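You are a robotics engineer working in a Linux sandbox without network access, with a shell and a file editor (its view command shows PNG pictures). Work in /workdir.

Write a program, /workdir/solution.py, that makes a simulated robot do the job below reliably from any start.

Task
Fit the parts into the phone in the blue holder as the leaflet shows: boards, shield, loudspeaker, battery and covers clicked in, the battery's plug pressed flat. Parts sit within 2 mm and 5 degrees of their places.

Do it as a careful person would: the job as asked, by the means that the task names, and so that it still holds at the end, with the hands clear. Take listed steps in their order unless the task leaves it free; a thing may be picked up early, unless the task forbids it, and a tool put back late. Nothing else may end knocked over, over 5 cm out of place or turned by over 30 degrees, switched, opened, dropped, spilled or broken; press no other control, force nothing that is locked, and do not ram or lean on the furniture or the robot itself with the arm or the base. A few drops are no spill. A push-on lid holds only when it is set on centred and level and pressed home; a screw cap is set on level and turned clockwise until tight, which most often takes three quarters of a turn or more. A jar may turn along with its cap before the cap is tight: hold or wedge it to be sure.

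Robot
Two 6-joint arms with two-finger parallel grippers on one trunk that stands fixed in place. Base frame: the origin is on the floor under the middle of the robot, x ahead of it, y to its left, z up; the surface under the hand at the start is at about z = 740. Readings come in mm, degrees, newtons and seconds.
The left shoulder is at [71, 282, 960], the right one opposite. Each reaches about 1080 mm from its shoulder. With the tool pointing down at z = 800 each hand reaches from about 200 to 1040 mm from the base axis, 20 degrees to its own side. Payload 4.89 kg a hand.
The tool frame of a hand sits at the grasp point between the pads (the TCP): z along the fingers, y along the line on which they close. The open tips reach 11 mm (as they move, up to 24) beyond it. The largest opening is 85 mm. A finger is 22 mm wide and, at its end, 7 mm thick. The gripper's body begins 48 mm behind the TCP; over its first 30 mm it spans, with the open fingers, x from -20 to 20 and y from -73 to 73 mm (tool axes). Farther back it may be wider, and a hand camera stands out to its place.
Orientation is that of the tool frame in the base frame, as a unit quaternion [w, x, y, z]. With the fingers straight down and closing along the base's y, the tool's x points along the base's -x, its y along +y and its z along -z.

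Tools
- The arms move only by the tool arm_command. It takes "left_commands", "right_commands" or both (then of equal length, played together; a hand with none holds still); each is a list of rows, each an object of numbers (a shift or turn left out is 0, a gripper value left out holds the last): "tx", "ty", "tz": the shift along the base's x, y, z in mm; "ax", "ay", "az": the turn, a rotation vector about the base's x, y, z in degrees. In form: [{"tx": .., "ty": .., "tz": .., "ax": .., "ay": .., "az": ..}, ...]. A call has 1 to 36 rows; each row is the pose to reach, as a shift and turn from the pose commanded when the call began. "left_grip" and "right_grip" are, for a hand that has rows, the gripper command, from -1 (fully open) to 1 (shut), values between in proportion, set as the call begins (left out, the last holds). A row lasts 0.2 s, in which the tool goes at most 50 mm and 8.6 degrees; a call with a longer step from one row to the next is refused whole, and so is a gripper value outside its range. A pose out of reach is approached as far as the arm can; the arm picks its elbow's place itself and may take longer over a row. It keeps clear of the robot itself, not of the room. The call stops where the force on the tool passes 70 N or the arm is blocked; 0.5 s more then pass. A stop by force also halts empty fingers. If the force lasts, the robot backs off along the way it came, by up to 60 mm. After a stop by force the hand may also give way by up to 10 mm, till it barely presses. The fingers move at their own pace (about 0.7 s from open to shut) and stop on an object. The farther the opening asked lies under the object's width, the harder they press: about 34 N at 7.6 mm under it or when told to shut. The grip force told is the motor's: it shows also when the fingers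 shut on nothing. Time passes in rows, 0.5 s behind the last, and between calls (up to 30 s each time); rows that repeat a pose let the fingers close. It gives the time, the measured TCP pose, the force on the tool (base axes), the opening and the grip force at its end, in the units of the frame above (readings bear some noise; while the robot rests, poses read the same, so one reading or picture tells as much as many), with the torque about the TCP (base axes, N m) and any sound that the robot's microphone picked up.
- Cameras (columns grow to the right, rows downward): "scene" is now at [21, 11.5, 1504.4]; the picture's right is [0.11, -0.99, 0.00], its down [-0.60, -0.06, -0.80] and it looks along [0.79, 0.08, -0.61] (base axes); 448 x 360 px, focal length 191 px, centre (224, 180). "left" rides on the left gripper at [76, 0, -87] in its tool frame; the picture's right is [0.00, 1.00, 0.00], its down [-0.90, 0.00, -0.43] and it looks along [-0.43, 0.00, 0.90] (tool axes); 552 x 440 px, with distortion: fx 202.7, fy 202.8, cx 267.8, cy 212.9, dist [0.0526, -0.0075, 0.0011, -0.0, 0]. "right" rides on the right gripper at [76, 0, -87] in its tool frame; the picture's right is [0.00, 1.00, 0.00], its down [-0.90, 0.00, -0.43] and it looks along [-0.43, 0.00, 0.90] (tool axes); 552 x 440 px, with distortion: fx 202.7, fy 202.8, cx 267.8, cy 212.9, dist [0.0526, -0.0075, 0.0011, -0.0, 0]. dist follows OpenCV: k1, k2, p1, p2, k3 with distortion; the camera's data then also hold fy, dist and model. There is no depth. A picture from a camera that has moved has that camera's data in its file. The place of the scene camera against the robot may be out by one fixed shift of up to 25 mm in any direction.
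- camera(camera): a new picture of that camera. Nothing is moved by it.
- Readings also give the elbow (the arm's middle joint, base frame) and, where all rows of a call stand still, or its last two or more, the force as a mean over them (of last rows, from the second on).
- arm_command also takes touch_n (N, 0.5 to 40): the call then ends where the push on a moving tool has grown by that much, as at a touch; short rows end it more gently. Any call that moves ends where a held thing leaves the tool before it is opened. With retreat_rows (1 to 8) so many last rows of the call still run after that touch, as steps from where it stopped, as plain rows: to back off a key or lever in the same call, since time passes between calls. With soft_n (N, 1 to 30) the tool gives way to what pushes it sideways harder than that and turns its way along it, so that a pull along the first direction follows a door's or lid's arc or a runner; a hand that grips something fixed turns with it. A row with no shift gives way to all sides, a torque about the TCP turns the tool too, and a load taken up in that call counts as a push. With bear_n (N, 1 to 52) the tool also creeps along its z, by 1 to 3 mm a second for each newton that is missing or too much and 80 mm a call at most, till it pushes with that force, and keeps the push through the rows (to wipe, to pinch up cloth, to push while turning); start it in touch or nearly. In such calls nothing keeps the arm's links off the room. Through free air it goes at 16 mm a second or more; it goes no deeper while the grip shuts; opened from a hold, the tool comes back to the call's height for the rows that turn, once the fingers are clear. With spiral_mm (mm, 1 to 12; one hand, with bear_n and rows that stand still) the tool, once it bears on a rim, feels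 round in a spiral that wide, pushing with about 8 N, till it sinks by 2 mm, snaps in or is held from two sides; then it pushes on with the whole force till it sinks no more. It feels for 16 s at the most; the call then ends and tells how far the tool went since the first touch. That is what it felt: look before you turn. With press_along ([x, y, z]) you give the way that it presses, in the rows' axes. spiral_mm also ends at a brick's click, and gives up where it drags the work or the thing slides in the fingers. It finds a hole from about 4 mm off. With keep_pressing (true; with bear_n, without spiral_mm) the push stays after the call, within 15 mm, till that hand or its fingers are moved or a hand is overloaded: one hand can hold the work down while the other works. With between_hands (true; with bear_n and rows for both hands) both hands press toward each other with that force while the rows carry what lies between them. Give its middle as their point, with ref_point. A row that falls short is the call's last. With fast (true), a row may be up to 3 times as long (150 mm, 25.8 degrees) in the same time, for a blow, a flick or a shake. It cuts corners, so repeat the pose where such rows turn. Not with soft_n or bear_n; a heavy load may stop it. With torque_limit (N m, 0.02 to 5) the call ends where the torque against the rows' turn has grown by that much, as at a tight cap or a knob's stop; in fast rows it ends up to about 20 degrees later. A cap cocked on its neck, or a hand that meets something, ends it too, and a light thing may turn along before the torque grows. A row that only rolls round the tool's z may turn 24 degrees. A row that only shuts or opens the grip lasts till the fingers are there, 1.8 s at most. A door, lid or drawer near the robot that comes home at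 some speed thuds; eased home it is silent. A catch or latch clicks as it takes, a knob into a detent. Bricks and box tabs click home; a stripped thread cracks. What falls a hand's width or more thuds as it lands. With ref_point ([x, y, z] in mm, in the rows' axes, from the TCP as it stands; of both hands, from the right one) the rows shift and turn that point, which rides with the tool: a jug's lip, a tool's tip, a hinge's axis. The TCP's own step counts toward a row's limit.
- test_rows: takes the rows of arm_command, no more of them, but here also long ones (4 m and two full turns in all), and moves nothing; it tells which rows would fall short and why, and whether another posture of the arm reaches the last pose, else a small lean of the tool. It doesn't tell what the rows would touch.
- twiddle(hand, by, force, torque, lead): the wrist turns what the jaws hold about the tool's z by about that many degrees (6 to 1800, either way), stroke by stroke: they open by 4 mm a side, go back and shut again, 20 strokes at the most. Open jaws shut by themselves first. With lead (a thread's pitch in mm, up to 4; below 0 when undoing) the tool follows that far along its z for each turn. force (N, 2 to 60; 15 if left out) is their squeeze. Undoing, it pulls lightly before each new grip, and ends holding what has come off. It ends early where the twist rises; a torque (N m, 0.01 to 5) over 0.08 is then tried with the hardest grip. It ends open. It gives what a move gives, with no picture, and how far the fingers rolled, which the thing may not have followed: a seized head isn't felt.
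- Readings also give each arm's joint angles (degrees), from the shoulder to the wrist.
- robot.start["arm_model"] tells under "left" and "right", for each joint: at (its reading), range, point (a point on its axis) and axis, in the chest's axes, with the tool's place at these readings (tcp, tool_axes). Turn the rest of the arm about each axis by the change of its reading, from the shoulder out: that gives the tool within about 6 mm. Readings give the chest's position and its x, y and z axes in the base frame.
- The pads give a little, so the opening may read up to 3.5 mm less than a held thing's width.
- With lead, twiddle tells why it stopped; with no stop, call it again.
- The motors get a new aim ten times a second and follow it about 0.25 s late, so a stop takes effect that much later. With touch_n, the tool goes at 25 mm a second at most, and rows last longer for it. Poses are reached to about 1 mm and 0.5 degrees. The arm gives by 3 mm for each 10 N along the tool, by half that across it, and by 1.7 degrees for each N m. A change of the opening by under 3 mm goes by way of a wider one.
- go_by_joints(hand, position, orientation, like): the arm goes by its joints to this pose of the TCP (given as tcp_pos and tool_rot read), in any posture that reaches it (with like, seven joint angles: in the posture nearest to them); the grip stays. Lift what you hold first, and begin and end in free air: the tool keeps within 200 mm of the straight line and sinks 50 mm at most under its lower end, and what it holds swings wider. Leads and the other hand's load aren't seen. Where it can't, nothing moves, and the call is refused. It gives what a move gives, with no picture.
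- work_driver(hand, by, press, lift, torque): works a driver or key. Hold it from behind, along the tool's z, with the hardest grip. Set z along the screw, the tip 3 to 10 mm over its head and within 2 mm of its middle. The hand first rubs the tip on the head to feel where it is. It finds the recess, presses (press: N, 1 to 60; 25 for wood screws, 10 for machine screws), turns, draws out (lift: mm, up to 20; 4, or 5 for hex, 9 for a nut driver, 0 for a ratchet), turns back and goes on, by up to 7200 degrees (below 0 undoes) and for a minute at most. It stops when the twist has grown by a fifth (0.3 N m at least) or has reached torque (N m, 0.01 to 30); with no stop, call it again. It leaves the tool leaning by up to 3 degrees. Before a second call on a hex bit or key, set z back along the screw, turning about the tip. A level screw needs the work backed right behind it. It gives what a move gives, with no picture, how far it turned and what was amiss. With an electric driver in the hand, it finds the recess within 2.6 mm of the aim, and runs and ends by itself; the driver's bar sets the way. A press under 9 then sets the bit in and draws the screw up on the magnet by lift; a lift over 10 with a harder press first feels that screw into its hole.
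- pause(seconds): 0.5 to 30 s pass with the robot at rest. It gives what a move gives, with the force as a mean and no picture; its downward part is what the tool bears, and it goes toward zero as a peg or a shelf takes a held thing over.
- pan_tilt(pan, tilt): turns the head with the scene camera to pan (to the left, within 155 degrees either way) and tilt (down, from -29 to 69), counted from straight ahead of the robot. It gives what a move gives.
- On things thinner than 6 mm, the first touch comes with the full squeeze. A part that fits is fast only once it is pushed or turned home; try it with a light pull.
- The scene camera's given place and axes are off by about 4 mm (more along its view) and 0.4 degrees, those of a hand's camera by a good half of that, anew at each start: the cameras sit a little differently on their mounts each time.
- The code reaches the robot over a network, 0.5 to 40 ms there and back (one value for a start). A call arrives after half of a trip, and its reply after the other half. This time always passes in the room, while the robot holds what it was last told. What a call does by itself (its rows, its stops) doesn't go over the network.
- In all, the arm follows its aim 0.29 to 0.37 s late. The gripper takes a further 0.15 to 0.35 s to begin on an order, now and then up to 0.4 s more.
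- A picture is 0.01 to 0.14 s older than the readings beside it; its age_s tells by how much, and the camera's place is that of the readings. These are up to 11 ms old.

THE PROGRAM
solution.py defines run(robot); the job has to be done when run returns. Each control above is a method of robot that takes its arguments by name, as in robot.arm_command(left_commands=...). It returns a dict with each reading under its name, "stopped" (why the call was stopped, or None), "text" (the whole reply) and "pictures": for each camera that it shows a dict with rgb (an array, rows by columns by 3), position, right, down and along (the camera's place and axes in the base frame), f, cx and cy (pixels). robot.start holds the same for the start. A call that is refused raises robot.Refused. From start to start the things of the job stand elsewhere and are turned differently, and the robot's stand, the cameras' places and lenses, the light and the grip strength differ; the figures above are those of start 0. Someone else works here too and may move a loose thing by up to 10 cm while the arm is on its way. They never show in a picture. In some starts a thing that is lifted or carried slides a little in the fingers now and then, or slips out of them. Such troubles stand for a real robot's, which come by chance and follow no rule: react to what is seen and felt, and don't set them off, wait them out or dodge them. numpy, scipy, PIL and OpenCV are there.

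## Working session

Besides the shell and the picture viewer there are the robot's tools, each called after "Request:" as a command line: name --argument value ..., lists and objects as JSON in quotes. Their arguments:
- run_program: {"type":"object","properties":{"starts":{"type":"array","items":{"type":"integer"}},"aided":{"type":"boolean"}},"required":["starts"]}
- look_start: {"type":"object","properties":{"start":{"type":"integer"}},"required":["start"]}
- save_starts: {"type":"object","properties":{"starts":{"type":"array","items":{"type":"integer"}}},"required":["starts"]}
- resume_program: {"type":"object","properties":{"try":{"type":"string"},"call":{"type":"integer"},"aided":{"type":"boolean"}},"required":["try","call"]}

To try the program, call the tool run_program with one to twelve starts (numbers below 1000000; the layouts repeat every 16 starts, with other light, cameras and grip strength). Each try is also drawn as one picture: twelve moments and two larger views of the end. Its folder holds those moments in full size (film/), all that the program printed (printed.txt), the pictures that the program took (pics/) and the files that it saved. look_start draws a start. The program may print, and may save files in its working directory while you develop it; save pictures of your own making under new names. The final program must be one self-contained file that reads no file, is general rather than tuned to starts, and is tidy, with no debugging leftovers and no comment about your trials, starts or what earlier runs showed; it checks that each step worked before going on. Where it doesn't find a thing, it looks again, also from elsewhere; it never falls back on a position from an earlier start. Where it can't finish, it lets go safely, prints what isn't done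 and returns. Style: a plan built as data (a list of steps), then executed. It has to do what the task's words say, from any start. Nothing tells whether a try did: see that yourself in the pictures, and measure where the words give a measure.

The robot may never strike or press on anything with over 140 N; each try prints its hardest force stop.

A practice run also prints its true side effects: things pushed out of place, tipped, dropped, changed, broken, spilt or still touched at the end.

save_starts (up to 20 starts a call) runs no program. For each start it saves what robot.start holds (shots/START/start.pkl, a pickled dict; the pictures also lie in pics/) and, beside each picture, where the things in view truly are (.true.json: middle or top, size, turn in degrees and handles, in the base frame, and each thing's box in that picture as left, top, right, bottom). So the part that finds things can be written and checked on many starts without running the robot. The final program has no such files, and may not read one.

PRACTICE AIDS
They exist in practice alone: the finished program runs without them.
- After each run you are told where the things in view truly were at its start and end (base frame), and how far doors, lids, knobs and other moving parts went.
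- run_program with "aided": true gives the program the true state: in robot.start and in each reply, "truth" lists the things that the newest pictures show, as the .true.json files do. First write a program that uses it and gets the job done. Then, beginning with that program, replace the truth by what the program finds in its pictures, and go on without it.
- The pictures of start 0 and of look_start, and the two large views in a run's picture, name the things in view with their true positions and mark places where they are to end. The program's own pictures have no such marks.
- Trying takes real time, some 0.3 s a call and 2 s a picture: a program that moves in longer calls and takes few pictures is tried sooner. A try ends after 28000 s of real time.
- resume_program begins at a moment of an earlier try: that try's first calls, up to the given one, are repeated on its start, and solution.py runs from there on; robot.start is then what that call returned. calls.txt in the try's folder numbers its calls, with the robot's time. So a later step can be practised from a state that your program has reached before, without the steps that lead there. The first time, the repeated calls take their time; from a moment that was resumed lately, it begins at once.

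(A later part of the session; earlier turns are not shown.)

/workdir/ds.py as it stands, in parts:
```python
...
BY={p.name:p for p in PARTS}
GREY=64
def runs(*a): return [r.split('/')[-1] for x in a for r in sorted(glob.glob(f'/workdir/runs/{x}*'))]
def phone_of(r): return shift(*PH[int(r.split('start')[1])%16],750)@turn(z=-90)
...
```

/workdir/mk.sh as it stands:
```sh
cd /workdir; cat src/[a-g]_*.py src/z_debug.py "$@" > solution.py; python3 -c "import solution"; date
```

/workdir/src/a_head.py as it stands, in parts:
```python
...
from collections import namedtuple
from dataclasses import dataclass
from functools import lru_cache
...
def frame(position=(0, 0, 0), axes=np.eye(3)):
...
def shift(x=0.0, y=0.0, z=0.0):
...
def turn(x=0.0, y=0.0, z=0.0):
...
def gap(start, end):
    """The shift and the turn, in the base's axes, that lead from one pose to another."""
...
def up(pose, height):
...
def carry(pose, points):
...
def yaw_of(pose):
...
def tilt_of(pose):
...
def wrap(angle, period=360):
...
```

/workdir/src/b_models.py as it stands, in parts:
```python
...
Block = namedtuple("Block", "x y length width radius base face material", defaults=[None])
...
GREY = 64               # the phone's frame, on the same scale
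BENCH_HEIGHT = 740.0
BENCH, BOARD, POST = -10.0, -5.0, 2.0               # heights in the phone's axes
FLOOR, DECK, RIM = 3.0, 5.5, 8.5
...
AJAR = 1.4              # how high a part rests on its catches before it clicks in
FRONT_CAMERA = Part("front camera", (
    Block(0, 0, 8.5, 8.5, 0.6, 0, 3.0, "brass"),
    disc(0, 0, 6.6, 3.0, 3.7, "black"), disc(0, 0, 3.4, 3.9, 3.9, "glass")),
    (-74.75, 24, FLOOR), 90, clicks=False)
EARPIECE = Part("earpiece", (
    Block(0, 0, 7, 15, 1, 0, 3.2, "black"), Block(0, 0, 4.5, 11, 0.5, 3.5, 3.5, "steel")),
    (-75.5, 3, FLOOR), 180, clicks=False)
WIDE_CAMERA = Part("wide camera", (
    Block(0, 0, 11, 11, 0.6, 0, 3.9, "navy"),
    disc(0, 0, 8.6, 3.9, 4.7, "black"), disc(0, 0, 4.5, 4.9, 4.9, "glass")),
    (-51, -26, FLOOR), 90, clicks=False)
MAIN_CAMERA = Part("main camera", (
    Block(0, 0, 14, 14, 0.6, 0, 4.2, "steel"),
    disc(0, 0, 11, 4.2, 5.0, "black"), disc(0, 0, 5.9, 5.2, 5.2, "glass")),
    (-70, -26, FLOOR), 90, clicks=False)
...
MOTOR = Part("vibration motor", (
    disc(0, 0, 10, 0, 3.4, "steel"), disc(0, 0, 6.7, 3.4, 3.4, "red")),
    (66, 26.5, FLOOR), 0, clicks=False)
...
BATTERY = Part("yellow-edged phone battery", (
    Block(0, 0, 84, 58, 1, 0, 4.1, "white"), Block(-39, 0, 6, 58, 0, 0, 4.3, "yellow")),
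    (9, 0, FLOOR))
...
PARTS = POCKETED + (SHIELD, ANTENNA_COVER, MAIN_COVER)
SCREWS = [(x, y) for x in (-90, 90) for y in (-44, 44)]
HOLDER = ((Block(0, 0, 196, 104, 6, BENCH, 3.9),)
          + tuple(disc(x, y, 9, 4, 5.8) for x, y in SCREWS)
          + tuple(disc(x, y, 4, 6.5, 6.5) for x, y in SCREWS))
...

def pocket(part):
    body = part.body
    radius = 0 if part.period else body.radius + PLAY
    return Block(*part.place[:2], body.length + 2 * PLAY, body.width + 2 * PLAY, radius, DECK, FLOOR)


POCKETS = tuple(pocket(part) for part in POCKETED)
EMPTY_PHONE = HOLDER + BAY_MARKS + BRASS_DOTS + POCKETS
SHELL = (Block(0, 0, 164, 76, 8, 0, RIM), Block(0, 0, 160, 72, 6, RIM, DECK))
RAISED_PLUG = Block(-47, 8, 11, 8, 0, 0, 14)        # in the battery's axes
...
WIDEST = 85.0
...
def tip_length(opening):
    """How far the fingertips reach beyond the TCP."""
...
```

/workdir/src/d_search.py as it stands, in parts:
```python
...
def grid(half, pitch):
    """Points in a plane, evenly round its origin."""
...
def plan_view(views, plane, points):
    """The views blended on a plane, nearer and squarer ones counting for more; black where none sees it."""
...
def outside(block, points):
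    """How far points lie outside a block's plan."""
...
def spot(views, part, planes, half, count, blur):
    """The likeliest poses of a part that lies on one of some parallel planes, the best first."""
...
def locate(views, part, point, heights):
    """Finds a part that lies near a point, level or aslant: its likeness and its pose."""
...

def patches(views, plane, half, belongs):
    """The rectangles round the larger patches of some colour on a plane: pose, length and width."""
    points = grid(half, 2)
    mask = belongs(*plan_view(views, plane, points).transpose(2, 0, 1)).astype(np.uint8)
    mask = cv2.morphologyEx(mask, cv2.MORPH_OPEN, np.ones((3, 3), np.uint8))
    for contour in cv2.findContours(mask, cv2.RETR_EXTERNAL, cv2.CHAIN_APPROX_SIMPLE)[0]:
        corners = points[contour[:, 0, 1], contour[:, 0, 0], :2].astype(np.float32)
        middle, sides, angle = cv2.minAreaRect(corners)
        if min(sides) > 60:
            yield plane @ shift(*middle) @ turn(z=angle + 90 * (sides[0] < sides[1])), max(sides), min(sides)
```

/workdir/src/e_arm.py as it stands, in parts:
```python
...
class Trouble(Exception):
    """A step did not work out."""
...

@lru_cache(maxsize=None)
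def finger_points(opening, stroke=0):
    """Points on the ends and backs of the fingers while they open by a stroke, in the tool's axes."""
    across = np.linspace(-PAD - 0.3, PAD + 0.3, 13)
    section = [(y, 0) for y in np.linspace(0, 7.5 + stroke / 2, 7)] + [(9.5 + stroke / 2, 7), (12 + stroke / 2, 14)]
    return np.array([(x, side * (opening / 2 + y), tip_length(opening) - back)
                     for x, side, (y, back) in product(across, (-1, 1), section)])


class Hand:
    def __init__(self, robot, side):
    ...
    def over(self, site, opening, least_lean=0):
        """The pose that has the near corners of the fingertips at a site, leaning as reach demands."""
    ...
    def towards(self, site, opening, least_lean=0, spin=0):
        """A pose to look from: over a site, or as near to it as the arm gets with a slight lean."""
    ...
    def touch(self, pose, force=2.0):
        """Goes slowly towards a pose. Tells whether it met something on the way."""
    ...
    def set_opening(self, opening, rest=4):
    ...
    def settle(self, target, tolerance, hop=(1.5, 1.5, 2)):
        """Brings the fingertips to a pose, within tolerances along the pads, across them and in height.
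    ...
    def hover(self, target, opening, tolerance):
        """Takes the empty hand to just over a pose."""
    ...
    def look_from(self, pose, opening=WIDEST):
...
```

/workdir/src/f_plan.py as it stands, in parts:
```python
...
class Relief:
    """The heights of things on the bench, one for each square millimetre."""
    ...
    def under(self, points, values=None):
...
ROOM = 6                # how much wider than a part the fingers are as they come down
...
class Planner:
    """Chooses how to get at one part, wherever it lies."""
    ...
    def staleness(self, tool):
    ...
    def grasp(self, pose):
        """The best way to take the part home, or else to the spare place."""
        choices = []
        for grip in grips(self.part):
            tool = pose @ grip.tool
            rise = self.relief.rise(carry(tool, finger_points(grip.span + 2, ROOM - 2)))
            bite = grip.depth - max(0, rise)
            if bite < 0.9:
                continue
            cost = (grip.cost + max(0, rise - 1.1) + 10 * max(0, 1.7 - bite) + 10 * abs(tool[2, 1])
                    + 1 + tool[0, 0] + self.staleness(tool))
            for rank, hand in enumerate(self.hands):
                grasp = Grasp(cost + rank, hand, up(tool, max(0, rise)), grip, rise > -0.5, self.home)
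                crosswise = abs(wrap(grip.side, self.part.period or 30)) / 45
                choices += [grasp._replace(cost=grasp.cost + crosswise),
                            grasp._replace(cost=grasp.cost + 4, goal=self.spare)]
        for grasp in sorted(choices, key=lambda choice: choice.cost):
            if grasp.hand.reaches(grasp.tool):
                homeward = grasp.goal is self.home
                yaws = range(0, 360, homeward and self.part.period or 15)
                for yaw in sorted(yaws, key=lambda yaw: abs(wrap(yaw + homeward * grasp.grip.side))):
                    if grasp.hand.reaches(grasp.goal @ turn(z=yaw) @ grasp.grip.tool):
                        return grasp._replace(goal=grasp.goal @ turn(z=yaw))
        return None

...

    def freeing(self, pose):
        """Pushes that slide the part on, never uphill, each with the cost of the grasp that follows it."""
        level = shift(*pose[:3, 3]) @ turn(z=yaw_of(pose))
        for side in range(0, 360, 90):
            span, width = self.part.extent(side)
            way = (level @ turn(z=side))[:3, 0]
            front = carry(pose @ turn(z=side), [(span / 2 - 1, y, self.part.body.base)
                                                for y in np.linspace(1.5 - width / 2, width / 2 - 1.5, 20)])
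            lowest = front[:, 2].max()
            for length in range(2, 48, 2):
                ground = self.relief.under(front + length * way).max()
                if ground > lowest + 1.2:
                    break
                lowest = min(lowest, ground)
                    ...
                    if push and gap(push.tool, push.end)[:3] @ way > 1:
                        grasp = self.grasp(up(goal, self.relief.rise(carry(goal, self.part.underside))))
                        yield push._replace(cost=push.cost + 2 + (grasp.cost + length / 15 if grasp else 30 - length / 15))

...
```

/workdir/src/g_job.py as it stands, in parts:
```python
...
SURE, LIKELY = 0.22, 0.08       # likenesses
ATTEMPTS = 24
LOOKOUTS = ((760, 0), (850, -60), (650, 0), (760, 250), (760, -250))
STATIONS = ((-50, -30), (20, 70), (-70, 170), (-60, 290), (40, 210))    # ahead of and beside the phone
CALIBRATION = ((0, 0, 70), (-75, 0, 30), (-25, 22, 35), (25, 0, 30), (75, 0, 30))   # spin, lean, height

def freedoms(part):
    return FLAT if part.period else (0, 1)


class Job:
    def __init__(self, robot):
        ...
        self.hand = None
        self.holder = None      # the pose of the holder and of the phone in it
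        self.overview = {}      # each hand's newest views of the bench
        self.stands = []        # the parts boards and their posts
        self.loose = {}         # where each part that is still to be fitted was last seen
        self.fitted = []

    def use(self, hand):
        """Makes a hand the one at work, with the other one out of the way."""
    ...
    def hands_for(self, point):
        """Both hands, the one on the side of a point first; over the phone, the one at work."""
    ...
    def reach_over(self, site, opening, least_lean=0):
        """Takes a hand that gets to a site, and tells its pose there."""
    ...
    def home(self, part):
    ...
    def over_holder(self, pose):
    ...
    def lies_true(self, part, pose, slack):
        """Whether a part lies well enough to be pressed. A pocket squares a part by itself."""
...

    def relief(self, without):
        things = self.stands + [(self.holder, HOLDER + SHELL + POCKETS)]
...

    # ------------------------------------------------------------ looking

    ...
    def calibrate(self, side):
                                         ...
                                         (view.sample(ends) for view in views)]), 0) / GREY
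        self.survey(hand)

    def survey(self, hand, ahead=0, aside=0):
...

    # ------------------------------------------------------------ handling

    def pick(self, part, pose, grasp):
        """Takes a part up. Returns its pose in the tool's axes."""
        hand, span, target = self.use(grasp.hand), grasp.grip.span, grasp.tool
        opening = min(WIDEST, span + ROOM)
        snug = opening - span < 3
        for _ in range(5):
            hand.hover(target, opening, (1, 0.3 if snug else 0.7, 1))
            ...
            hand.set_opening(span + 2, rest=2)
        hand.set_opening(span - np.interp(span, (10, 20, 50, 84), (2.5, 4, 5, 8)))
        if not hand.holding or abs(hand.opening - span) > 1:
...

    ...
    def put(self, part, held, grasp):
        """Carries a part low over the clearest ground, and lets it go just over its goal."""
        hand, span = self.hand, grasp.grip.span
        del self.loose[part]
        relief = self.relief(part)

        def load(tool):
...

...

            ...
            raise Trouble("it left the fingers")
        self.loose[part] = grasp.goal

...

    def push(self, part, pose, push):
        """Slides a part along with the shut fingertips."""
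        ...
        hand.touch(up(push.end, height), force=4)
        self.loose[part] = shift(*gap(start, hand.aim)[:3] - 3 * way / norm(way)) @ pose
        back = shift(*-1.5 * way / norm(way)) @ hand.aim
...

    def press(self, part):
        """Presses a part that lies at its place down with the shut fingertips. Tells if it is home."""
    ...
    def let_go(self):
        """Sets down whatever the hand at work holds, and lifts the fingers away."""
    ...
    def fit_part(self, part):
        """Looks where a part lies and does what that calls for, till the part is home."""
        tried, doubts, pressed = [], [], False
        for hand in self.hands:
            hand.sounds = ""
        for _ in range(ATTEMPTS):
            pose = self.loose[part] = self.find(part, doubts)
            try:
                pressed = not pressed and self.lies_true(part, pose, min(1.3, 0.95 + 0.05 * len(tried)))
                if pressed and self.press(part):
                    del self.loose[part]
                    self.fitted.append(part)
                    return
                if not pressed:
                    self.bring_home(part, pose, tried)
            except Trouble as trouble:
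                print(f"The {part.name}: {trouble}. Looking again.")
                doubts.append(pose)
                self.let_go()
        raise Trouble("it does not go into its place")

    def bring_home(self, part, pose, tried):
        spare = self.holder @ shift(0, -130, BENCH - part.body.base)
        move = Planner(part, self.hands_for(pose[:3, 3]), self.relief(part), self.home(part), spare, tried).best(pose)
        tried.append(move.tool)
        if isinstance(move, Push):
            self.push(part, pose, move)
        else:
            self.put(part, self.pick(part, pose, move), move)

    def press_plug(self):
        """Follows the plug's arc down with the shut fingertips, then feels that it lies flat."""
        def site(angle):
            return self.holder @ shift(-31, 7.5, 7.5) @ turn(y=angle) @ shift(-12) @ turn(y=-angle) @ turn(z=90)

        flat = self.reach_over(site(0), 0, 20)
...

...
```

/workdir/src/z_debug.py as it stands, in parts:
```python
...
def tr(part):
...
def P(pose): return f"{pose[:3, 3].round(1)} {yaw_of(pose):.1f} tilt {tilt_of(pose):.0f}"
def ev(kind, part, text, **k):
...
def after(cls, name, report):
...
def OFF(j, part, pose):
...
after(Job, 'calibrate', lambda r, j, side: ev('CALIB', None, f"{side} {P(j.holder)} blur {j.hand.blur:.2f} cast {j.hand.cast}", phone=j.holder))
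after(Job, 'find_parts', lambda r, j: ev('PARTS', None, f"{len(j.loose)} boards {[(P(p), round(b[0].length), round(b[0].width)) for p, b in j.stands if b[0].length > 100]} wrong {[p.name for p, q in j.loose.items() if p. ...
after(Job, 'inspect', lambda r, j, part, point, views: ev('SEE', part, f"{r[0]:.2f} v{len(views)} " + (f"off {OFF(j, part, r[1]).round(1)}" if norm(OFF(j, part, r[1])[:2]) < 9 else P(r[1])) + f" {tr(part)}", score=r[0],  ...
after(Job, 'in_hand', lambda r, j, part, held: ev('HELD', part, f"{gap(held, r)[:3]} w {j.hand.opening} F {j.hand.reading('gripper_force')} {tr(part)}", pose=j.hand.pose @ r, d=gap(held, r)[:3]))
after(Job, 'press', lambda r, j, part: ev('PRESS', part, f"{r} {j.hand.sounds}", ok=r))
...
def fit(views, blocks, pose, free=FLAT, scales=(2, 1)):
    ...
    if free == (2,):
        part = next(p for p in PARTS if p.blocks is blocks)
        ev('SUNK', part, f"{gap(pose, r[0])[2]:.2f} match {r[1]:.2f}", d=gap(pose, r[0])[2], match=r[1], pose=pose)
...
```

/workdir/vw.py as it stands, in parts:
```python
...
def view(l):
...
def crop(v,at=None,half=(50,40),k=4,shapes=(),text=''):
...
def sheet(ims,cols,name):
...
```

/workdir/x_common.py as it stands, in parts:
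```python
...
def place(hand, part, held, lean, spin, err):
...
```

```bash
cd /workdir && cat > d27.py <<'E'
from ds import *
cases=[('020_start16',68,148,FRONT_CAMERA),('020_start16',269,553,MAIN_CAMERA),('020_start19',219,1048,WIDE_CAMERA),('020_start19',1330,1800,MOTOR),('020_start20',479,1305,MOTOR),('020_start23',552,1238,MOTOR),('020_start27',150,434,EARPIECE)]
if __name__=='__main__':
  rows=[[],[],[]]
  for r,a,b,p in cases:
    ls=[l for l in load(r) if a+3<l['n']<b]; sc=[]
    for l in ls:
        c=np.array(l['truth'][p.name]['centre']); cam=l['tool']@l['mount']; q=carry(inv(cam),c)
        if q[2]>30 and abs(q[0]/q[2])<1 and abs(q[1]/q[2])<.8: sc.append((norm(q),l,c))
    sc.sort(key=lambda x:x[0]); sv=[x for x in sc if 'survey' in x[1]['by']]
    for row,(d,l,c) in zip(rows,(sc[0],sv[0],sv[len(sv)//2])): row.append(crop(view(l),c,half=(28,24),k=4,text=f"{p.name[:9]} {d:.0f}"))
  sheet(sum(rows,[]),7,'pics/v.png')
E
python3 d27.py
```

```text
(no output)
```

View /workdir/pics/v.png

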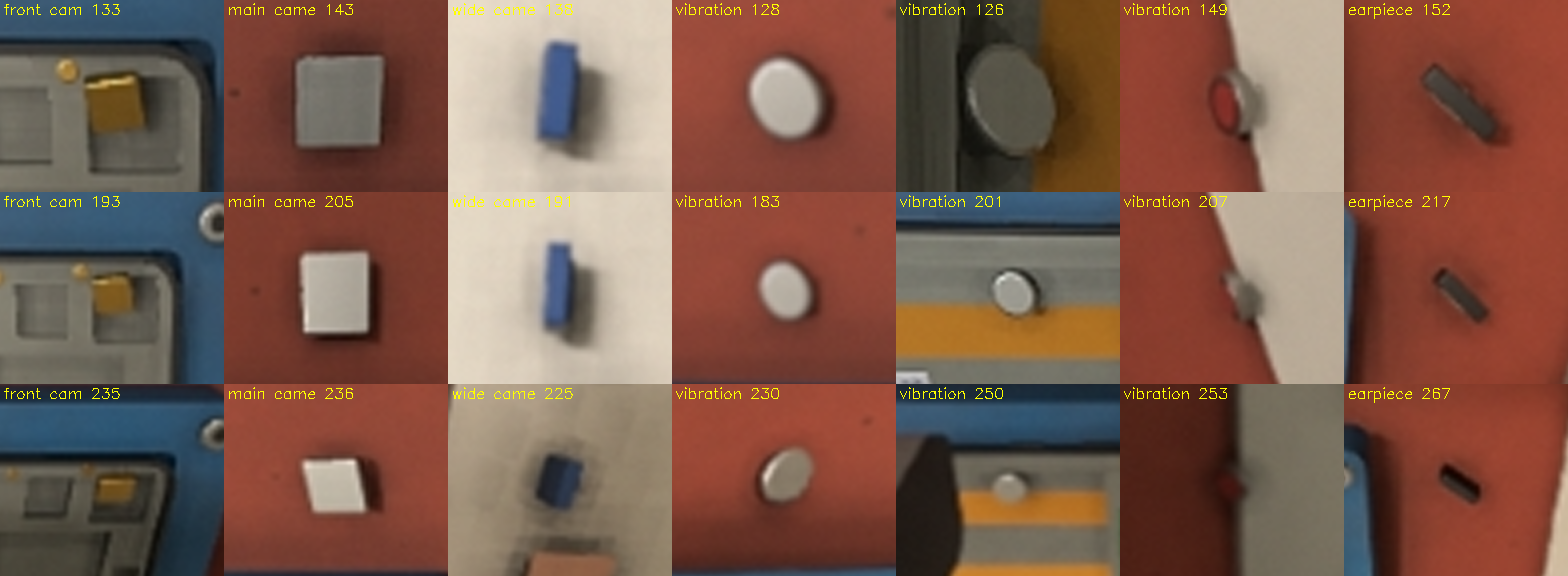

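```bash
cd /workdir && export OMP_NUM_THREADS=1 OPENBLAS_NUM_THREADS=1 && python3 - <<'E'
s=open('src/b_models.py').read()
s=s.replace('''POCKETS = tuple(''','''@lru_cache(maxsize=None)
def stances(part):
    """How a part can lie: the right way up or, if it is a small one, on its back or on its edge."""
    body = part.body
    back = replace(part, blocks=(body._replace(face=part.top),))
    edge = replace(part, blocks=(body._replace(length=body.face, radius=0.5, face=body.length),), period=180)
    return (part,) if part.clicks else (part, back, edge)


POCKETS = tuple(''')
open('src/b_models.py','w').write(s)
s=open('src/a_head.py').read()
s=s.replace("import dataclass","import dataclass, replace")
open('src/a_head.py','w').write(s)
E
sh mk.sh; cat > d28.py <<'E'
from d27 import *
for r,a,b,p in cases:
    L=load(r); ls=[l for l in L if a<l['n']<b and 'survey' in l['by']]; ph=phone_of(r)
    E=pickle.load(open(f'runs/{r}/events.pkl','rb')); posts=[e for e in E if e['kind']=='PARTS'][0]['loose']
    for sv in (ls[:5],ls[5:10]):
        vs=[view(l) for l in sv]; c=np.array(sv[-1]['truth'][p.name]['centre']); o=[]
        for k,st in enumerate(stances(p)):
            planes=[shift(*ph[:3,3])@shift(-60,0,z) for z in (BENCH,BOARD,0,DECK)]
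            for s,q in spot(vs,st,planes,(180,380),6,1.2):
                x=(inv(ph)@q)[:2,3]
                tag='TRUE' if norm(q[:2,3]-c[:2])<5 else 'post' if any(norm(gap(q,w)[:2])<5 for w in posts.values()) else 'pock' if any(norm(x-w.place[:2])<5 for w in PARTS) else 'screw' if any(norm(x-w)<5 for w in SCREWS) else f"({x[1]:.0f},{-x[0]:.0f})"
                o.append((s,'ube'[k],tag))
        print(p.name[:8],*[f"{s:.2f}{k}{t}" for s,k,t in sorted(o)[::-1][:9]])
E
python3 d28.py
```

```text
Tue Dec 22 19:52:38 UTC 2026
front ca 0.56e(-57,222) 0.31bTRUE 0.23e(-16,32) 0.19e(56,-344) 0.19epost 0.18e(-14,-39) 0.18e(-19,-187) 0.14b(-11,25) 0.10b(13,28)
front ca 0.48e(-57,222) 0.25e(34,-339) 0.24e(29,-332) 0.24e(-19,-187) 0.24e(-15,-199) 0.23bTRUE 0.23e(24,-325) 0.13b(-51,341) 0.11b(9,267)
main cam 0.39bTRUE 0.34e(-57,186) 0.34e(31,-0) 0.31e(30,56) 0.31e(31,-36) 0.31e(31,-28) 0.31e(31,-18) 0.29b(-1,-41) 0.21bpost
main cam 0.37bTRUE 0.34bpost 0.27e(-7,265) 0.27e(-10,249) 0.27e(-101,376) 0.26e(35,45) 0.26e(-5,72) 0.24e(-10,257) 0.24b(79,-228)
wide cam 0.31eTRUE 0.29bTRUE 0.27e(-52,-78) 0.25e(24,90) 0.25e(-52,-68) 0.24e(-52,-53) 0.24e(-49,89) 0.19uTRUE 0.14b(38,90)
wide cam 0.46eTRUE 0.32e(-57,-79) 0.32e(-53,-69) 0.30e(-62,-47) 0.30e(-57,-61) 0.29e(-62,-71) 0.28bTRUE 0.19uTRUE 0.19upost
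vibratio 0.49epock 0.39bpock 0.35e(40,-305) 0.35e(69,-302) 0.33bTRUE 0.29e(-0,68) 0.27e(58,-303) 0.26e(34,-297) 0.22b(-12,74)
vibratio 0.46epock 0.42bpock 0.38e(-2,71) 0.36bTRUE 0.34e(37,-302) 0.31e(-162,226) 0.29e(57,-300) 0.29e(-163,218) 0.21bscrew
vibratio 0.50epock 0.41epost 0.37e(-135,255) 0.31e(-83,190) 0.27bpost 0.27e(32,63) 0.27e(32,50) 0.25bpost 0.23bTRUE
vibratio 0.51epock 0.31bpost 0.29e(-140,253) 0.28e(-81,187) 0.26bpost 0.26epock 0.26e(26,-155) 0.25e(-9,74) 0.24b(-10,74)
vibratio 0.55epock 0.35bpost 0.33bpost 0.32e(-4,-147) 0.28e(-73,247) 0.28e(-149,228) 0.28e(-64,186) 0.28bpost 0.27e(-163,286)
vibratio 0.52epock 0.41bpost 0.38e(-6,-149) 0.34e(-34,-267) 0.33e(-152,229) 0.32e(-45,-252) 0.32bpost 0.31bpost 0.31epost
earpiece 0.34e(41,258) 0.29b(43,256) 0.25e(-17,-203) 0.22b(6,263) 0.20b(48,265) 0.20e(-22,-196) 0.19e(42,266) 0.19e(10,291) 0.19e(3,265)
earpiece 0.28e(34,254) 0.28e(8,78) 0.27e(27,250) 0.24b(58,264) 0.23e(69,378) 0.22b(52,258) 0.20e(-22,78) 0.20b(48,265) 0.20e(29,381)
```

```bash
cd /workdir && export OMP_NUM_THREADS=1 OPENBLAS_NUM_THREADS=1 && cat > d29.py <<'E'
from d27 import *
ims=[]
for r,a,b,p in cases:
    L=load(r); ls=[l for l in L if a<l['n']<b and 'survey' in l['by']][:5]; ph=phone_of(r)
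    l0=[l for l in L if 'survey' in l['by'] and l['side']==ls[0]['side']][:5]
    E=pickle.load(open(f'runs/{r}/events.pkl','rb')); posts=[e for e in E if e['kind']=='PARTS'][0]['loose']
    done=[BY[e['part']] for e in E if e['kind']=='DONE' and e['n']<a]
    plane=shift(*ph[:3,3])@shift(-60,100,-1); pts=grid((150,230),1)
    old,new=(np.log(plan_view([view(l) for l in x],plane,pts)+20) for x in (l0,ls))
    k=np.ones((3,3),np.uint8)
    odd=np.maximum(new-cv2.dilate(old,k),cv2.erode(old,k)-new).clip(0).sum(2)
    W=carry(plane,pts); raw=odd.copy()
    for q,pose in [(q,posts[q.name]) for q in done+[p]]+[(q,ph@shift(*q.place)) for q in done]:
        odd[outside(q.body,carry(inv(pose),W))<5]=0
    odd=cv2.GaussianBlur(odd,(0,0),2.5); c=np.array(ls[-1]['truth'][p.name]['centre']); o=[]
    im=np.dstack([odd*0,odd*400,raw*300]).clip(0,255).astype(np.uint8); im[np.abs(norm(W[...,:2]-c[:2],axis=2)-14)<.6]=255
    ims.append(np.ascontiguousarray(im.transpose(1,0,2)[::-1,::-1]))
    for _ in range(4):
        i=np.unravel_index(odd.argmax(),odd.shape); o.append(f"{odd[i]:.2f}@{norm(W[i][:2]-c[:2]):.0f}"); odd[norm(W-W[i],axis=2)<15]=0
    print(p.name,*o)
sheet(ims,4,'pics/v.png')
E
python3 d29.py
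```

```text
front camera 0.83@2 0.25@204 0.25@191 0.24@212
main camera 1.81@0 0.79@50 0.26@279 0.24@15
wide camera 2.02@2 0.34@138 0.31@33 0.25@142
vibration motor 2.70@144 1.97@284 1.33@142 1.32@269
vibration motor 2.81@188 1.09@175 0.50@1 0.29@235
vibration motor 0.36@173 0.33@6 0.32@200 0.32@161
earpiece 0.67@4 0.28@215 0.25@265 0.21@203
```

View /workdir/pics/v.png

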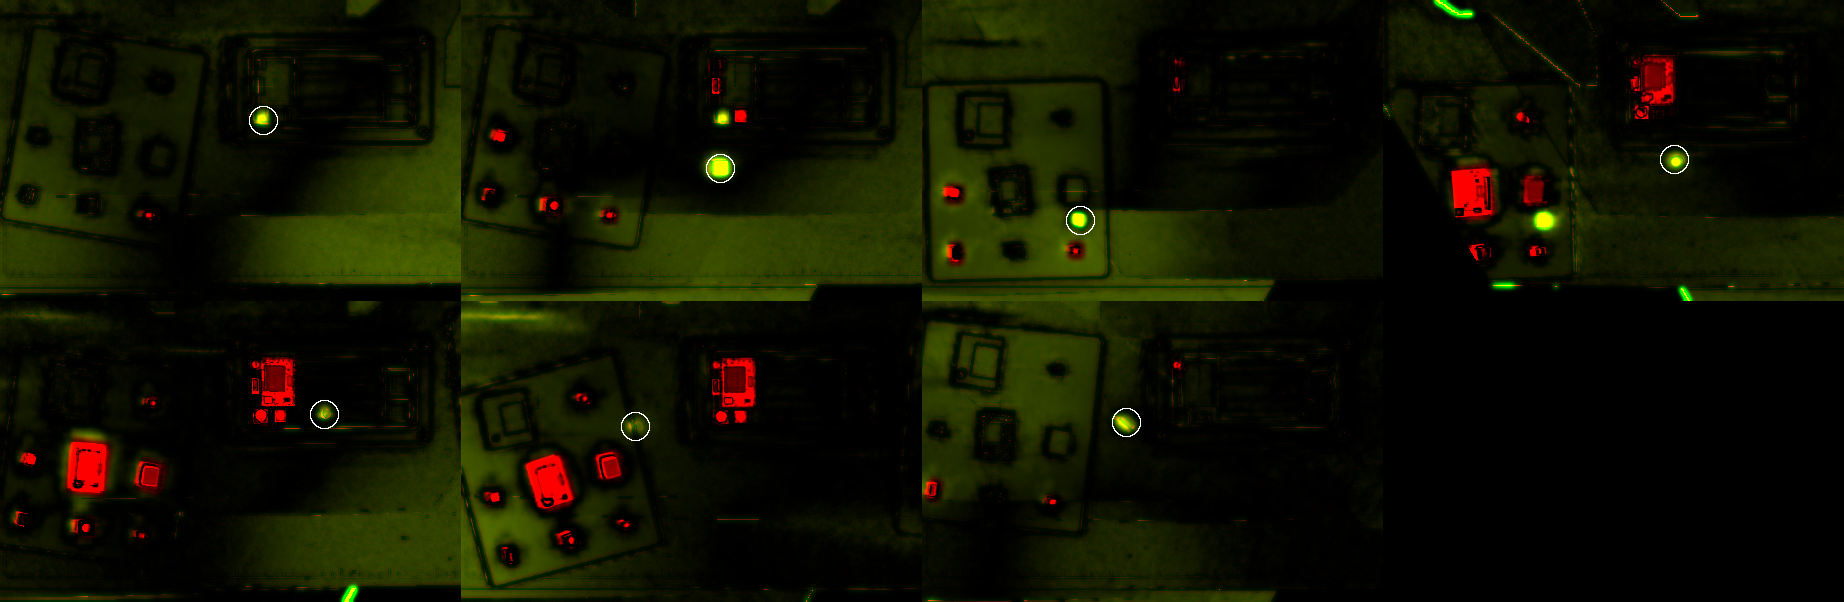

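```bash
cd /workdir && cp -r src old/src3 && python3 - <<'E'
def sub(s,a,b,n=1):
    assert s.count(a)>=1,a
    assert n is None or s.count(a)==n,(a,s.count(a))
    return s.replace(a,b)
def between(s,a,b,new):
    i=s.index(a); j=s.index(b,i); return s[:i]+new+s[j:]

s=open('src/d_search.py').read()
s=sub(s,'''def patches(''','''def changes(before, after, plane, points):
    """How much each point of a plane looks unlike it did before, whatever the light."""
    old, new = (plan_view(views, plane, points) for views in (before, after))
    seen = cv2.erode(np.uint8((old * new).any(2)), np.ones((15, 15), np.uint8))
    old, new = np.log(old + 20), np.log(new + 20)
    new -= cv2.GaussianBlur(np.clip(new - old, -0.2, 0.2), (0, 0), 12)
    return seen * np.maximum(new - cv2.dilate(old, None), cv2.erode(old, None) - new).clip(0).sum(2)


def patches(''')
open('src/d_search.py','w').write(s)

s=open('src/f_plan.py').read()
s=sub(s,'''            cost = (grip.cost + max(0, rise - 1.1) + 10 * max(0, 1.7 - bite) + 10 * abs(tool[2, 1])
                    + 1 + tool[0, 0] + self.staleness(tool))
''','''            rides_up = rise > 0.5 and abs(grip.tool[2, 0]) < 0.15
            cost = (grip.cost + max(0, rise - 1.1) + 10 * max(0, 1.7 - bite) + 2 * rides_up
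                    + 10 * abs(tool[2, 1]) + 1 + tool[0, 0] + self.staleness(tool))
''')
s=sub(s,'''                        grasp = self.grasp(up(goal, self.relief.rise(carry(goal, self.part.underside))))
''','''                        grasp = self.grasp(self.slid(pose, goal))
''')
s=sub(s,'''    def freeing(''','''    def slid(self, pose, goal):
        """How the part will lie once pushed to a goal: level on even ground, else as it lies now."""
        underside = carry(goal, self.part.underside)
        if tilt_of(pose) > 1 and np.ptp(self.relief.under(underside)) > 2:
            return frame(goal[:3, 3], pose[:3, :3])
        return up(goal, self.relief.rise(underside))

    def freeing(''')
open('src/f_plan.py','w').write(s)

s=open('src/g_job.py').read()
s=sub(s,'''

def freedoms(''','''ROLL = shift(0, WIDEST / 2, tip_length(WIDEST)) @ turn(x=4) @ shift(0, -WIDEST / 2, -tip_length(WIDEST))

Sighting = namedtuple("Sighting", "likeness stance pose")


def freedoms(''')
s=between(s,"        self.overview = {}","        self.fitted = []",'''        self.overview = {}      # each hand's first views of the bench
        self.boards = []
        self.posts = {}         # where each part lay at first
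        self.waiting = {}       # the parts that are still there
        self.last_seen = None   # where the part being fitted is thought to be
''')
s=between(s,"    def relief(","    # ------------------------------------------------------------ looking",'''    def relief(self):
        things = self.boards + [(self.holder, HOLDER + SHELL + POCKETS)]
        things += [(pose, part.blocks if part in self.waiting else (post(part),)) for part, pose in self.posts.items()]
        things += [(self.home(part), part.blocks) for part in self.fitted]
        if BATTERY in self.waiting:
            things.append((self.waiting[BATTERY], (RAISED_PLUG,)))
        return Relief(things)

''')
s=between(s,"        self.survey(hand)\n","    # ------------------------------------------------------------ handling",'''        self.overview[hand] = self.survey(hand)

    def survey(self, hand, ahead=0, aside=0):
        self.use(hand)
        sites = [shift(*self.holder[:3, 3]) @ shift(x + ahead, (y + aside) * hand.outward, 100) for x, y in STATIONS]
        return [hand.look_from(hand.towards(site, WIDEST)) for site in sites]

    def plane(self, level):
        """The middle of the work area, at some height in the phone's axes."""
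        return shift(*self.holder[:3, 3]) @ shift(-60, 0, level)

    def candidates(self, part, views, levels):
        """The poses at which a part seems to lie, leaving out those of other parts."""
        others = [self.home(other) for other in self.fitted] + list(self.waiting.values())
        return [pose for score, pose in spot(views, part, [self.plane(level) for level in levels], WORK_AREA, 4, 1.2)
                if score > -0.1 and all(norm(gap(other, pose)[:2]) > 3 for other in others)]

    def find_parts(self):
        views = sum(self.overview.values(), [])
        boards = patches(views, self.plane(BOARD), np.add(WORK_AREA, 30),
                         lambda red, green, blue: (blue > 0.85 * red) & (red > 0.87 * blue) & (green > 0.9 * GREY))
        self.boards = [(pose, (Block(0, 0, length, width, 0, 0, 0),)) for pose, length, width in boards
                       if 150 < width and length < 240]
        for part in PARTS:
            for pose in [pose for pose in self.candidates(part, views, (POST,)) if not self.over_holder(pose)][:1]:
                self.posts[part] = self.waiting[part] = pose

    def inspect(self, shapes, point, views):
        """Looks closely for any of a part's stances near a point, each time from two more sides."""
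        opening, aside = min(WIDEST, shapes[0].body.length + 40), point[1] - self.holder[1, 3]
        site = shift(point[0] - 8, point[1], BENCH_HEIGHT + 40)
        above = self.reach_over(site, opening)
        inward = -np.sign(aside) if abs(aside) > 110 else self.hand.outward
        poses = [self.hand.towards(site @ shift(11, 70 * inward, 5), opening), above]
        if views:
            poses = [self.hand.towards(site @ shift(50, 0, 5), opening, 0, spin) for spin in (0, 80 * inward)]
        views += [self.hand.look_from(pose, opening) for pose in poses]
        return max((self.measure(shape, point, views) for shape in shapes),
                   key=lambda seen: seen.likeness + 0.1 * (seen.stance in PARTS))

    def measure(self, part, point, views):
        relief = self.relief()
        ground = relief.under(point + grid(16, 2))
        heights = np.arange(ground.min(), max(ground.max(), self.holder[2, 3]) + 5, 2.4)
        score, pose = locate(views, part, point, heights)
        if tilt_of(pose) < 0.1:
            pose = spot(views, part, [self.resting(part, pose, relief)], 4, 1, 0.8)[0][1]
            pose = fit(views, part.blocks, pose, freedoms(part), (1,))[0]
            score = spot(views, part, [pose], 0, 1, 0.8)[0][0]
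        yaw = yaw_of(inv(self.holder) @ pose)
        return Sighting(score, part, pose @ turn(z=wrap(yaw, part.period or 1) - yaw))

    def resting(self, part, pose, relief):
        """Brings the pose of a level part to the height of what it most likely lies on."""
        rises = [relief.rise(carry(pose, points)) for points in (part.underside, (0, 0, part.body.base))]
        if norm(gap(pose, self.home(part))[:2]) < 2.5:
            rises.insert(0, gap(pose, self.home(part))[2] + AJAR * part.clicks)
        elif not self.over_holder(pose):
            rises.insert(0, self.holder[2, 3] + POST - pose[2, 3])
        rise = next((rise for rise in rises if -1.3 < rise < 2), min(rises, key=abs))
        return up(pose, rise) if rise > -5 else pose

    def strays(self, part, hand, views):
        """The points at which the bench has changed most, other than by the work done."""
        points = grid(WORK_AREA, 1)
        change = changes(self.overview[hand], views, self.plane(0), points)
        points = carry(self.plane(0), points)
        for other, pose in [*self.posts.items(), *((other, self.home(other)) for other in self.fitted)]:
            if other not in self.waiting:
                change[outside(other.body, carry(inv(pose), points)) < 5] = 0
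        change = cv2.GaussianBlur(change, (0, 0), part.body.width / 4)
        for _ in range(2):
            point = points[np.unravel_index(change.argmax(), change.shape)]
            change[norm(points - point, axis=2) < 1.5 * part.body.width] = 0
            yield point

    def guesses(self, part):
        """Where to look for a part, where it was last and then all over: point, credit and stances."""
        if self.last_seen is not None:
            yield self.last_seen[:3, 3], 0.15, stances(part)
        first, second = sorted(self.hands, key=lambda hand: hand is not self.hand)
        for hand, ahead, aside in ((first, 0, 0), (first, -50, -40), (second, 0, 0)):
            views = self.survey(hand, ahead, aside)
            if not ahead:
                yield from ((point, 0.05, stances(part)) for point in self.strays(part, hand, views))
            yield from ((pose[:3, 3], 0, (part,)) for pose in self.candidates(part, views, (BENCH, BOARD, 0, DECK)))

    def find(self, part, doubts):
        """Tells how and where a part lies. Doubts are poses at which the fingers did not find it."""
        best = Sighting(LIKELY, None, None)
        for point, credit, shapes in self.guesses(part):
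            if all(hand.over(shift(*point), WIDEST) is None for hand in self.hands):
                continue
            views = []
            for again in (False, True):
                score, stance, pose = self.inspect(shapes, point, views)
                misses = sum(norm(gap(pose, doubt)[:2]) < 3 for doubt in doubts)
                seen = Sighting(score + credit - 0.05 * misses, stance, pose)
                if seen.likeness > SURE and (again or stance is part and not misses):
                    return seen
                if seen.likeness < -0.05:
                    break
            best = max(best, seen, key=lambda found: found.likeness)
        if best.pose is None:
            raise Trouble("it is not in sight")
        return best

''')
s=between(s,"        hand, span, target = self.use(grasp.hand)","        hand.set_opening(span - np.interp",'''        hand, span = self.use(grasp.hand), grasp.grip.span
        opening, snug = min(WIDEST, span + ROOM), span + ROOM > WIDEST
        target = grasp.tool @ shift(y=2.5) @ ROLL if snug else grasp.tool
        hand.hover(target, opening, (1, 0.7, 1))
        if hand.touch(up(target, -3 * grasp.grounded)):
            if gap(target, hand.pose)[2] > 1.3:
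                raise Trouble("the fingers meet something on the way down")
            hand.move(up(hand.aim, 0.7 if snug else -1))
        elif not grasp.grounded:
            hand.settle(target, (1.2, 1.2, 0.4), hop=(0.7, 0.7, 2))
        if snug:
            level = hand.aim @ inv(ROLL) @ shift(y=-4)
            hand.move(level @ ROLL, level @ ROLL, level, step=1.5, rest=2)
        else:
            hand.set_opening(span + 2, rest=2)
''')
s=sub(s,'''        """Takes a part up. Returns its pose in the tool's axes."""
''','''        """Takes a part up. Returns its pose in the tool's axes.

        Where it barely fits between the fingers, one comes down first and closes up to it.
        """
''')
s=sub(s,'''        del self.loose[part]
        relief = self.relief(part)
''','''        self.last_seen, relief = None, self.relief()
''')
s=sub(s,"self.loose[part] = grasp.goal","self.last_seen = grasp.goal")
s=sub(s,"        self.loose[part] = shift(","        self.last_seen = shift(")
s=sub(s,"    def push(self, part, pose, push):","    def push(self, pose, push):")
s=between(s,"        tried, doubts, pressed = [], [], False","    def press_plug",'''        tried, doubts, pressed = [], [], False
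        self.last_seen = self.waiting.pop(part, None)
        for hand in self.hands:
            hand.sounds = ""
        for _ in range(ATTEMPTS):
            _, stance, pose = self.find(part, doubts)
            self.last_seen = pose
            pressed = stance is part and not pressed and self.lies_true(part, pose, min(1.3, 0.95 + 0.05 * len(tried)))
            try:
                if not pressed:
                    self.bring_home(stance, pose, tried)
                elif self.press(part):
                    self.fitted.append(part)
                    return
            except Trouble as trouble:
                print(f"The {part.name}: {trouble}. Looking again.")
                doubts.append(pose)
                self.let_go()
        raise Trouble("it does not go into its place")

    def bring_home(self, part, pose, tried):
        """Moves a part towards its place; an overturned one to the holder's edge, off which it tips over."""
        brink = self.holder @ shift(72, -np.sign(self.holder[0, 1]) * (HOLDER[0].width / 2 + 1), HOLDER[0].face)
        spare = shift(-130) @ up(self.holder, BENCH - part.body.base)
        goal = self.home(part) if part in PARTS else brink @ turn(z=90)
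        move = Planner(part, self.hands_for(pose[:3, 3]), self.relief(), goal, spare, tried).best(pose)
        tried.append(move.tool)
        if isinstance(move, Push):
            self.push(pose, move)
        else:
            self.put(part, self.pick(part, pose, move), move)

''')
s=sub(s,"ATTEMPTS = 24\n","ATTEMPTS = 24\nWORK_AREA = (180, 380)          # half its depth and half its width\n")
open('src/g_job.py','w').write(s)

s=open('src/b_models.py').read()
s=sub(s,'''def pocket(part):''','''def post(part):
    return Block(0, 0, 0.7 * part.body.length, 0.7 * part.body.width, 0, 0, 0)


def pocket(part):''')
open('src/b_models.py','w').write(s)

s=open('src/z_debug.py').read()
s=between(s,"after(Job, 'find_parts'","after(Job, 'in_hand'",'''after(Job, 'find_parts', lambda r, j: ev('PARTS', None, f"{len(j.posts)} boards {[(P(p), round(b[0].length), round(b[0].width)) for p, b in j.boards]} wrong {[p.name for p, q in j.posts.items() if p.name in TRUTH and norm(q[:2, 3] - TRUTH[p.name]['centre'][:2]) > 4]}", boards=[(p, [tuple(x) for x in b]) for p, b in j.boards], loose={p.name: q for p, q in j.posts.items()}))
after(Job, 'inspect', lambda r, j, shapes, point, views: ev('SEE', r[1], f"{r[0]:.2f} {'ube'[shapes.index(r[1])]}{len(views)} " + (f"off {OFF(j, r[1], r[2]).round(1)}" if norm(OFF(j, r[1], r[2])[:2]) < 9 else P(r[2])) + f" {tr(r[1])}", score=r[0], pose=r[2], off=OFF(j, r[1], r[2]), point=point, views=len(views), stance=shapes.index(r[1]), shapes=len(shapes)))
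''')
s=sub(s,"next(p for p in PARTS if p.blocks is blocks)","next(q for p in PARTS for q in stances(p) if q.blocks is blocks)")
open('src/z_debug.py','w').write(s)
E
sh mk.sh; grep -n "loose\|stands" src/*.py | cut -c1-100
```

```text
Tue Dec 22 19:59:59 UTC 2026
src/z_debug.py:43:after(Job, 'find_parts', lambda r, j: ev('PARTS', None, f"{len(j.posts)} boards {[
```

```bash
cd /workdir && export OMP_NUM_THREADS=1 OPENBLAS_NUM_THREADS=1 && cat > rj.py <<'E'
from ds import *
import time,io,contextlib
from multiprocessing import Pool
def events(r): return pickle.load(open(f'/workdir/runs/{r}/events.pkl','rb'))
def job_at(r,E,n,part):
    s=int(r.split('start')[1])
    class R: start=pickle.load(open(f'/workdir/shots/{s%32}/start.pkl','rb')); n=0
    S.STATE['spy']=R
    j=Job(R); j.holder=[e['phone'] for e in E if e['kind']=='CALIB'][-1]; pe=[e for e in E if e['kind']=='PARTS'][0]
    j.boards=[(p,tuple(Block(*x) for x in b)) for p,b in pe.get('boards',pe.get('stands')) if b[0][2]>100]
    j.posts={BY[k]:v for k,v in pe['loose'].items()}
    j.fitted=[BY[e['part']] for e in E if e['kind']=='PRESS' and e['ok'] and e['n']<n]
    begun={e['part'] for e in E if e['n']<=n and e['part']}|{part.name}
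    j.waiting={p:v for p,v in j.posts.items() if p.name not in begun}
    return j
def sees(r):
    L=[l for l in load(r) if l['by'][-1]=='inspect']; E=events(r)
    for e in E:
        if e['kind']=='SEE': yield e,[l for l in L if l['n']<=e['n']][-e['views']:],E
E
cat > d30.py <<'E'
from rj import *
def one(r):
    out=[]; seen=set()
    for e,ls,E in sees(r):
        p=BY[e['part']]; t=e['truth']; key=(p.name,*np.round(e['point'][:2]/12),e['views'],t['tilt'])
        if p.clicks or key in seen: continue
        seen.add(key); j=job_at(r,E,e['n'],p); vs=[view(l) for l in ls]
        near=np.abs(e['point'][:2]-t['centre'][:2]).max()<13
        own=min(norm(e['point'][:2]-j.posts[p][:2,3]),norm(e['point'][:2]-j.home(p)[:2,3]))<12
        if not near and not own: continue
        t0=time.process_time(); m=[j.measure(s,e['point'],vs) for s in stances(p)]
        out.append((p.name[:9],near,t['tilt'],r[-2:],e['n'],len(vs),[round(float(x[0]),2) for x in m],[round(float(norm(x[2][:2,3]-t['centre'][:2])),1) for x in m],round(time.process_time()-t0)))
    return out
if __name__=='__main__':
    R=sum(Pool(2).map(one,runs(*sys.argv[1:]),1),[]); pickle.dump(R,open('d30.pkl','wb'))
    for n in sorted({x[0] for x in R}):
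        a=np.array([x[6]+[x[8]] for x in R if x[0]==n and x[1] and x[2]<10]); print(n,len(a),'min',a.min(0),'max',a.max(0),'margin',(a[:,0]-a[:,1:3].max(1)).min())
    for x in sorted(R):
        if not x[1] or x[2]>=10: print(*x)
E
timeout 570 python3 d30.py 020
```

```text
earpiece 16 min [ 0.26 -0.35 -0.3   4.  ] max [0.56 0.08 0.39 6.  ] margin 0.08999999999999997
front cam 18 min [ 0.17 -0.07 -0.2   1.  ] max [0.36 0.26 0.44 5.  ] margin -0.27
main came 16 min [ 0.34 -0.07 -0.1   1.  ] max [0.64 0.13 0.45 4.  ] margin 0.07
vibration 12 min [ 0.38 -0.21  0.    1.  ] max [0.6  0.26 0.3  3.  ] margin 0.2
wide came 16 min [ 0.35  0.3  -0.09  1.  ] max [0.54 0.5  0.33 4.  ] margin -0.03999999999999998
earpiece False 90 27 248 2 [-0.03, 0.11, -0.08] [58.8, 58.8, 58.9] 4
earpiece False 90 27 316 4 [-0.1, -0.22, -0.03] [59.0, 59.4, 63.1] 6
earpiece True 30 17 166 2 [0.41, 0.09, 0.12] [0.4, 1.2, 3.7] 5
front cam False 156 16 118 2 [-0.11, -0.02, -0.15] [54.6, 53.5, 51.5] 4
main came False 180 16 315 2 [-0.08, 0.03, 0.06] [175.4, 173.3, 169.9] 3
main came True 180 16 339 2 [0.01, 0.56, 0.25] [0.4, 0.3, 10.6] 4
main came True 180 16 343 4 [0.01, 0.56, -0.06] [0.3, 0.4, 6.4] 5
vibration True 180 19 1346 2 [0.16, 0.49, 0.04] [1.5, 1.4, 5.1] 2
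vibration True 180 19 1350 4 [0.13, 0.45, 0.03] [1.5, 1.4, 5.2] 3
vibration True 180 19 1857 2 [0.06, 0.42, 0.2] [2.2, 0.6, 2.0] 1
vibration True 180 19 1861 4 [0.02, 0.37, 0.16] [1.3, 0.6, 2.1] 2
vibration True 180 20 503 2 [0.06, 0.31, 0.21] [0.3, 0.6, 18.2] 2
vibration True 180 20 507 4 [0.05, 0.35, 0.17] [0.6, 0.7, 15.8] 2
wide came True 90 19 235 2 [-0.02, 0.11, 0.38] [3.6, 4.7, 0.7] 3
wide came True 90 19 307 2 [-0.02, 0.35, 0.34] [2.3, 3.6, 0.7] 2
wide came True 90 19 898 2 [-0.14, 0.1, 0.35] [1.3, 2.2, 0.9] 2
```

```bash
cd /workdir && python3 -c "
import pickle
for x in sorted(pickle.load(open('d30.pkl','rb'))):
    if x[1] and x[2]<10 and x[6][0]-max(x[6][1:])<.1: print(*x)
"
```

```text
earpiece True 0 19 196 2 [0.48, -0.26, 0.39] [0.6, 1.8, 2.7] 4
front cam True 0 16 60 2 [0.32, 0.03, 0.24] [1.2, 2.6, 3.2] 2
front cam True 0 17 89 2 [0.17, 0.06, 0.44] [0.9, 2.6, 1.5] 4
front cam True 0 17 93 4 [0.29, 0.18, 0.39] [0.7, 1.8, 3.6] 5
front cam True 0 19 60 2 [0.31, 0.05, 0.31] [0.9, 2.3, 3.0] 2
front cam True 0 20 91 2 [0.36, 0.26, 0.14] [0.5, 0.6, 5.0] 5
front cam True 0 27 60 2 [0.26, 0.03, 0.19] [0.4, 2.3, 4.9] 2
main came True 0 20 320 2 [0.52, -0.02, 0.45] [0.2, 11.2, 17.8] 4
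wide came True 0 16 233 2 [0.38, 0.37, 0.23] [0.3, 0.8, 13.4] 3
wide came True 0 16 251 2 [0.48, 0.46, 0.05] [0.0, 1.8, 8.0] 3
wide came True 0 17 187 2 [0.35, 0.3, 0.22] [0.7, 1.3, 5.7] 2
wide came True 0 17 211 2 [0.43, 0.47, -0.02] [0.3, 1.2, 4.7] 3
wide came True 0 17 237 2 [0.5, 0.5, 0.19] [0.8, 1.6, 7.3] 2
wide came True 0 19 208 2 [0.42, 0.35, 0.24] [0.7, 1.5, 3.3] 2
wide came True 0 20 202 2 [0.44, 0.36, 0.21] [0.2, 0.9, 6.1] 2
wide came True 0 20 232 2 [0.47, 0.44, 0.05] [0.1, 0.2, 4.4] 4
wide came True 0 20 262 2 [0.54, 0.45, 0.11] [0.6, 1.9, 8.7] 1
wide came True 0 23 191 2 [0.41, 0.33, 0.33] [0.1, 1.1, 5.2] 2
wide came True 0 23 215 2 [0.42, 0.39, 0.16] [0.7, 0.8, 6.3] 3
wide came True 0 23 234 2 [0.5, 0.47, 0.27] [0.5, 1.5, 7.9] 2
wide came True 0 27 493 2 [0.42, 0.43, -0.09] [0.3, 0.1, 4.1] 4
wide came True 0 27 511 2 [0.5, 0.46, 0.12] [0.8, 2.5, 9.0] 3
```

```bash
cd /workdir && ls runs | tail -3 && grep -n "0.1 \* (seen.stance\|def guesses\|self.guesses\|0.15, stances" src/g_job.py && cat x_drop.py
```

```text
020_start20
020_start23
020_start27
145:                   key=lambda seen: seen.likeness + 0.1 * (seen.stance in PARTS))
183:    def guesses(self, part):
186:            yield self.last_seen[:3, 3], 0.15, stances(part)
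197:        for point, credit, shapes in self.guesses(part):

import random
DROPPED = set(); CHANCE = 1.0
_put, _play = Job.put, Hand.play
def put(j, part, held, grasp):
    if part not in DROPPED and random.random() < CHANCE: STATE['drop'] = (part, grasp.grip.span)
    DROPPED.add(part)
    return _put(j, part, held, grasp)
def play(h, poses, opening=None, **o):
    if 'drop' not in STATE: return _play(h, poses, opening, **o)
    part, span = STATE.pop('drop'); k = random.randrange(0, max(1, len(poses) - 4))
    if k: _play(h, poses[:k])
    ev('DROP', part, f'row {k} of {len(poses)}')
    _play(h, poses[k:k + 5], min(85, span + 4))
    raise Trouble('dropped')
Job.put, Hand.play = put, play
_fit_part = Job.fit_part
ATTEMPTS = 12
def fit_part(j, part):
    n = STATE['spy'].n
    try: _fit_part(j, part); ev('DONE', part, f"calls {STATE['spy'].n - n} {tr(part)}", ok=True)
    except Exception as e:
        ev('DONE', part, f"FAILED {e} calls {STATE['spy'].n - n} {tr(part)}", ok=False)
        if not isinstance(e, Trouble): print(traceback.format_exc())
        j.let_go()
Job.fit_part = fit_part
PLAN = [Step(s.words, getattr(Job, s.action.__name__), s.arguments) for s in PLAN]
```

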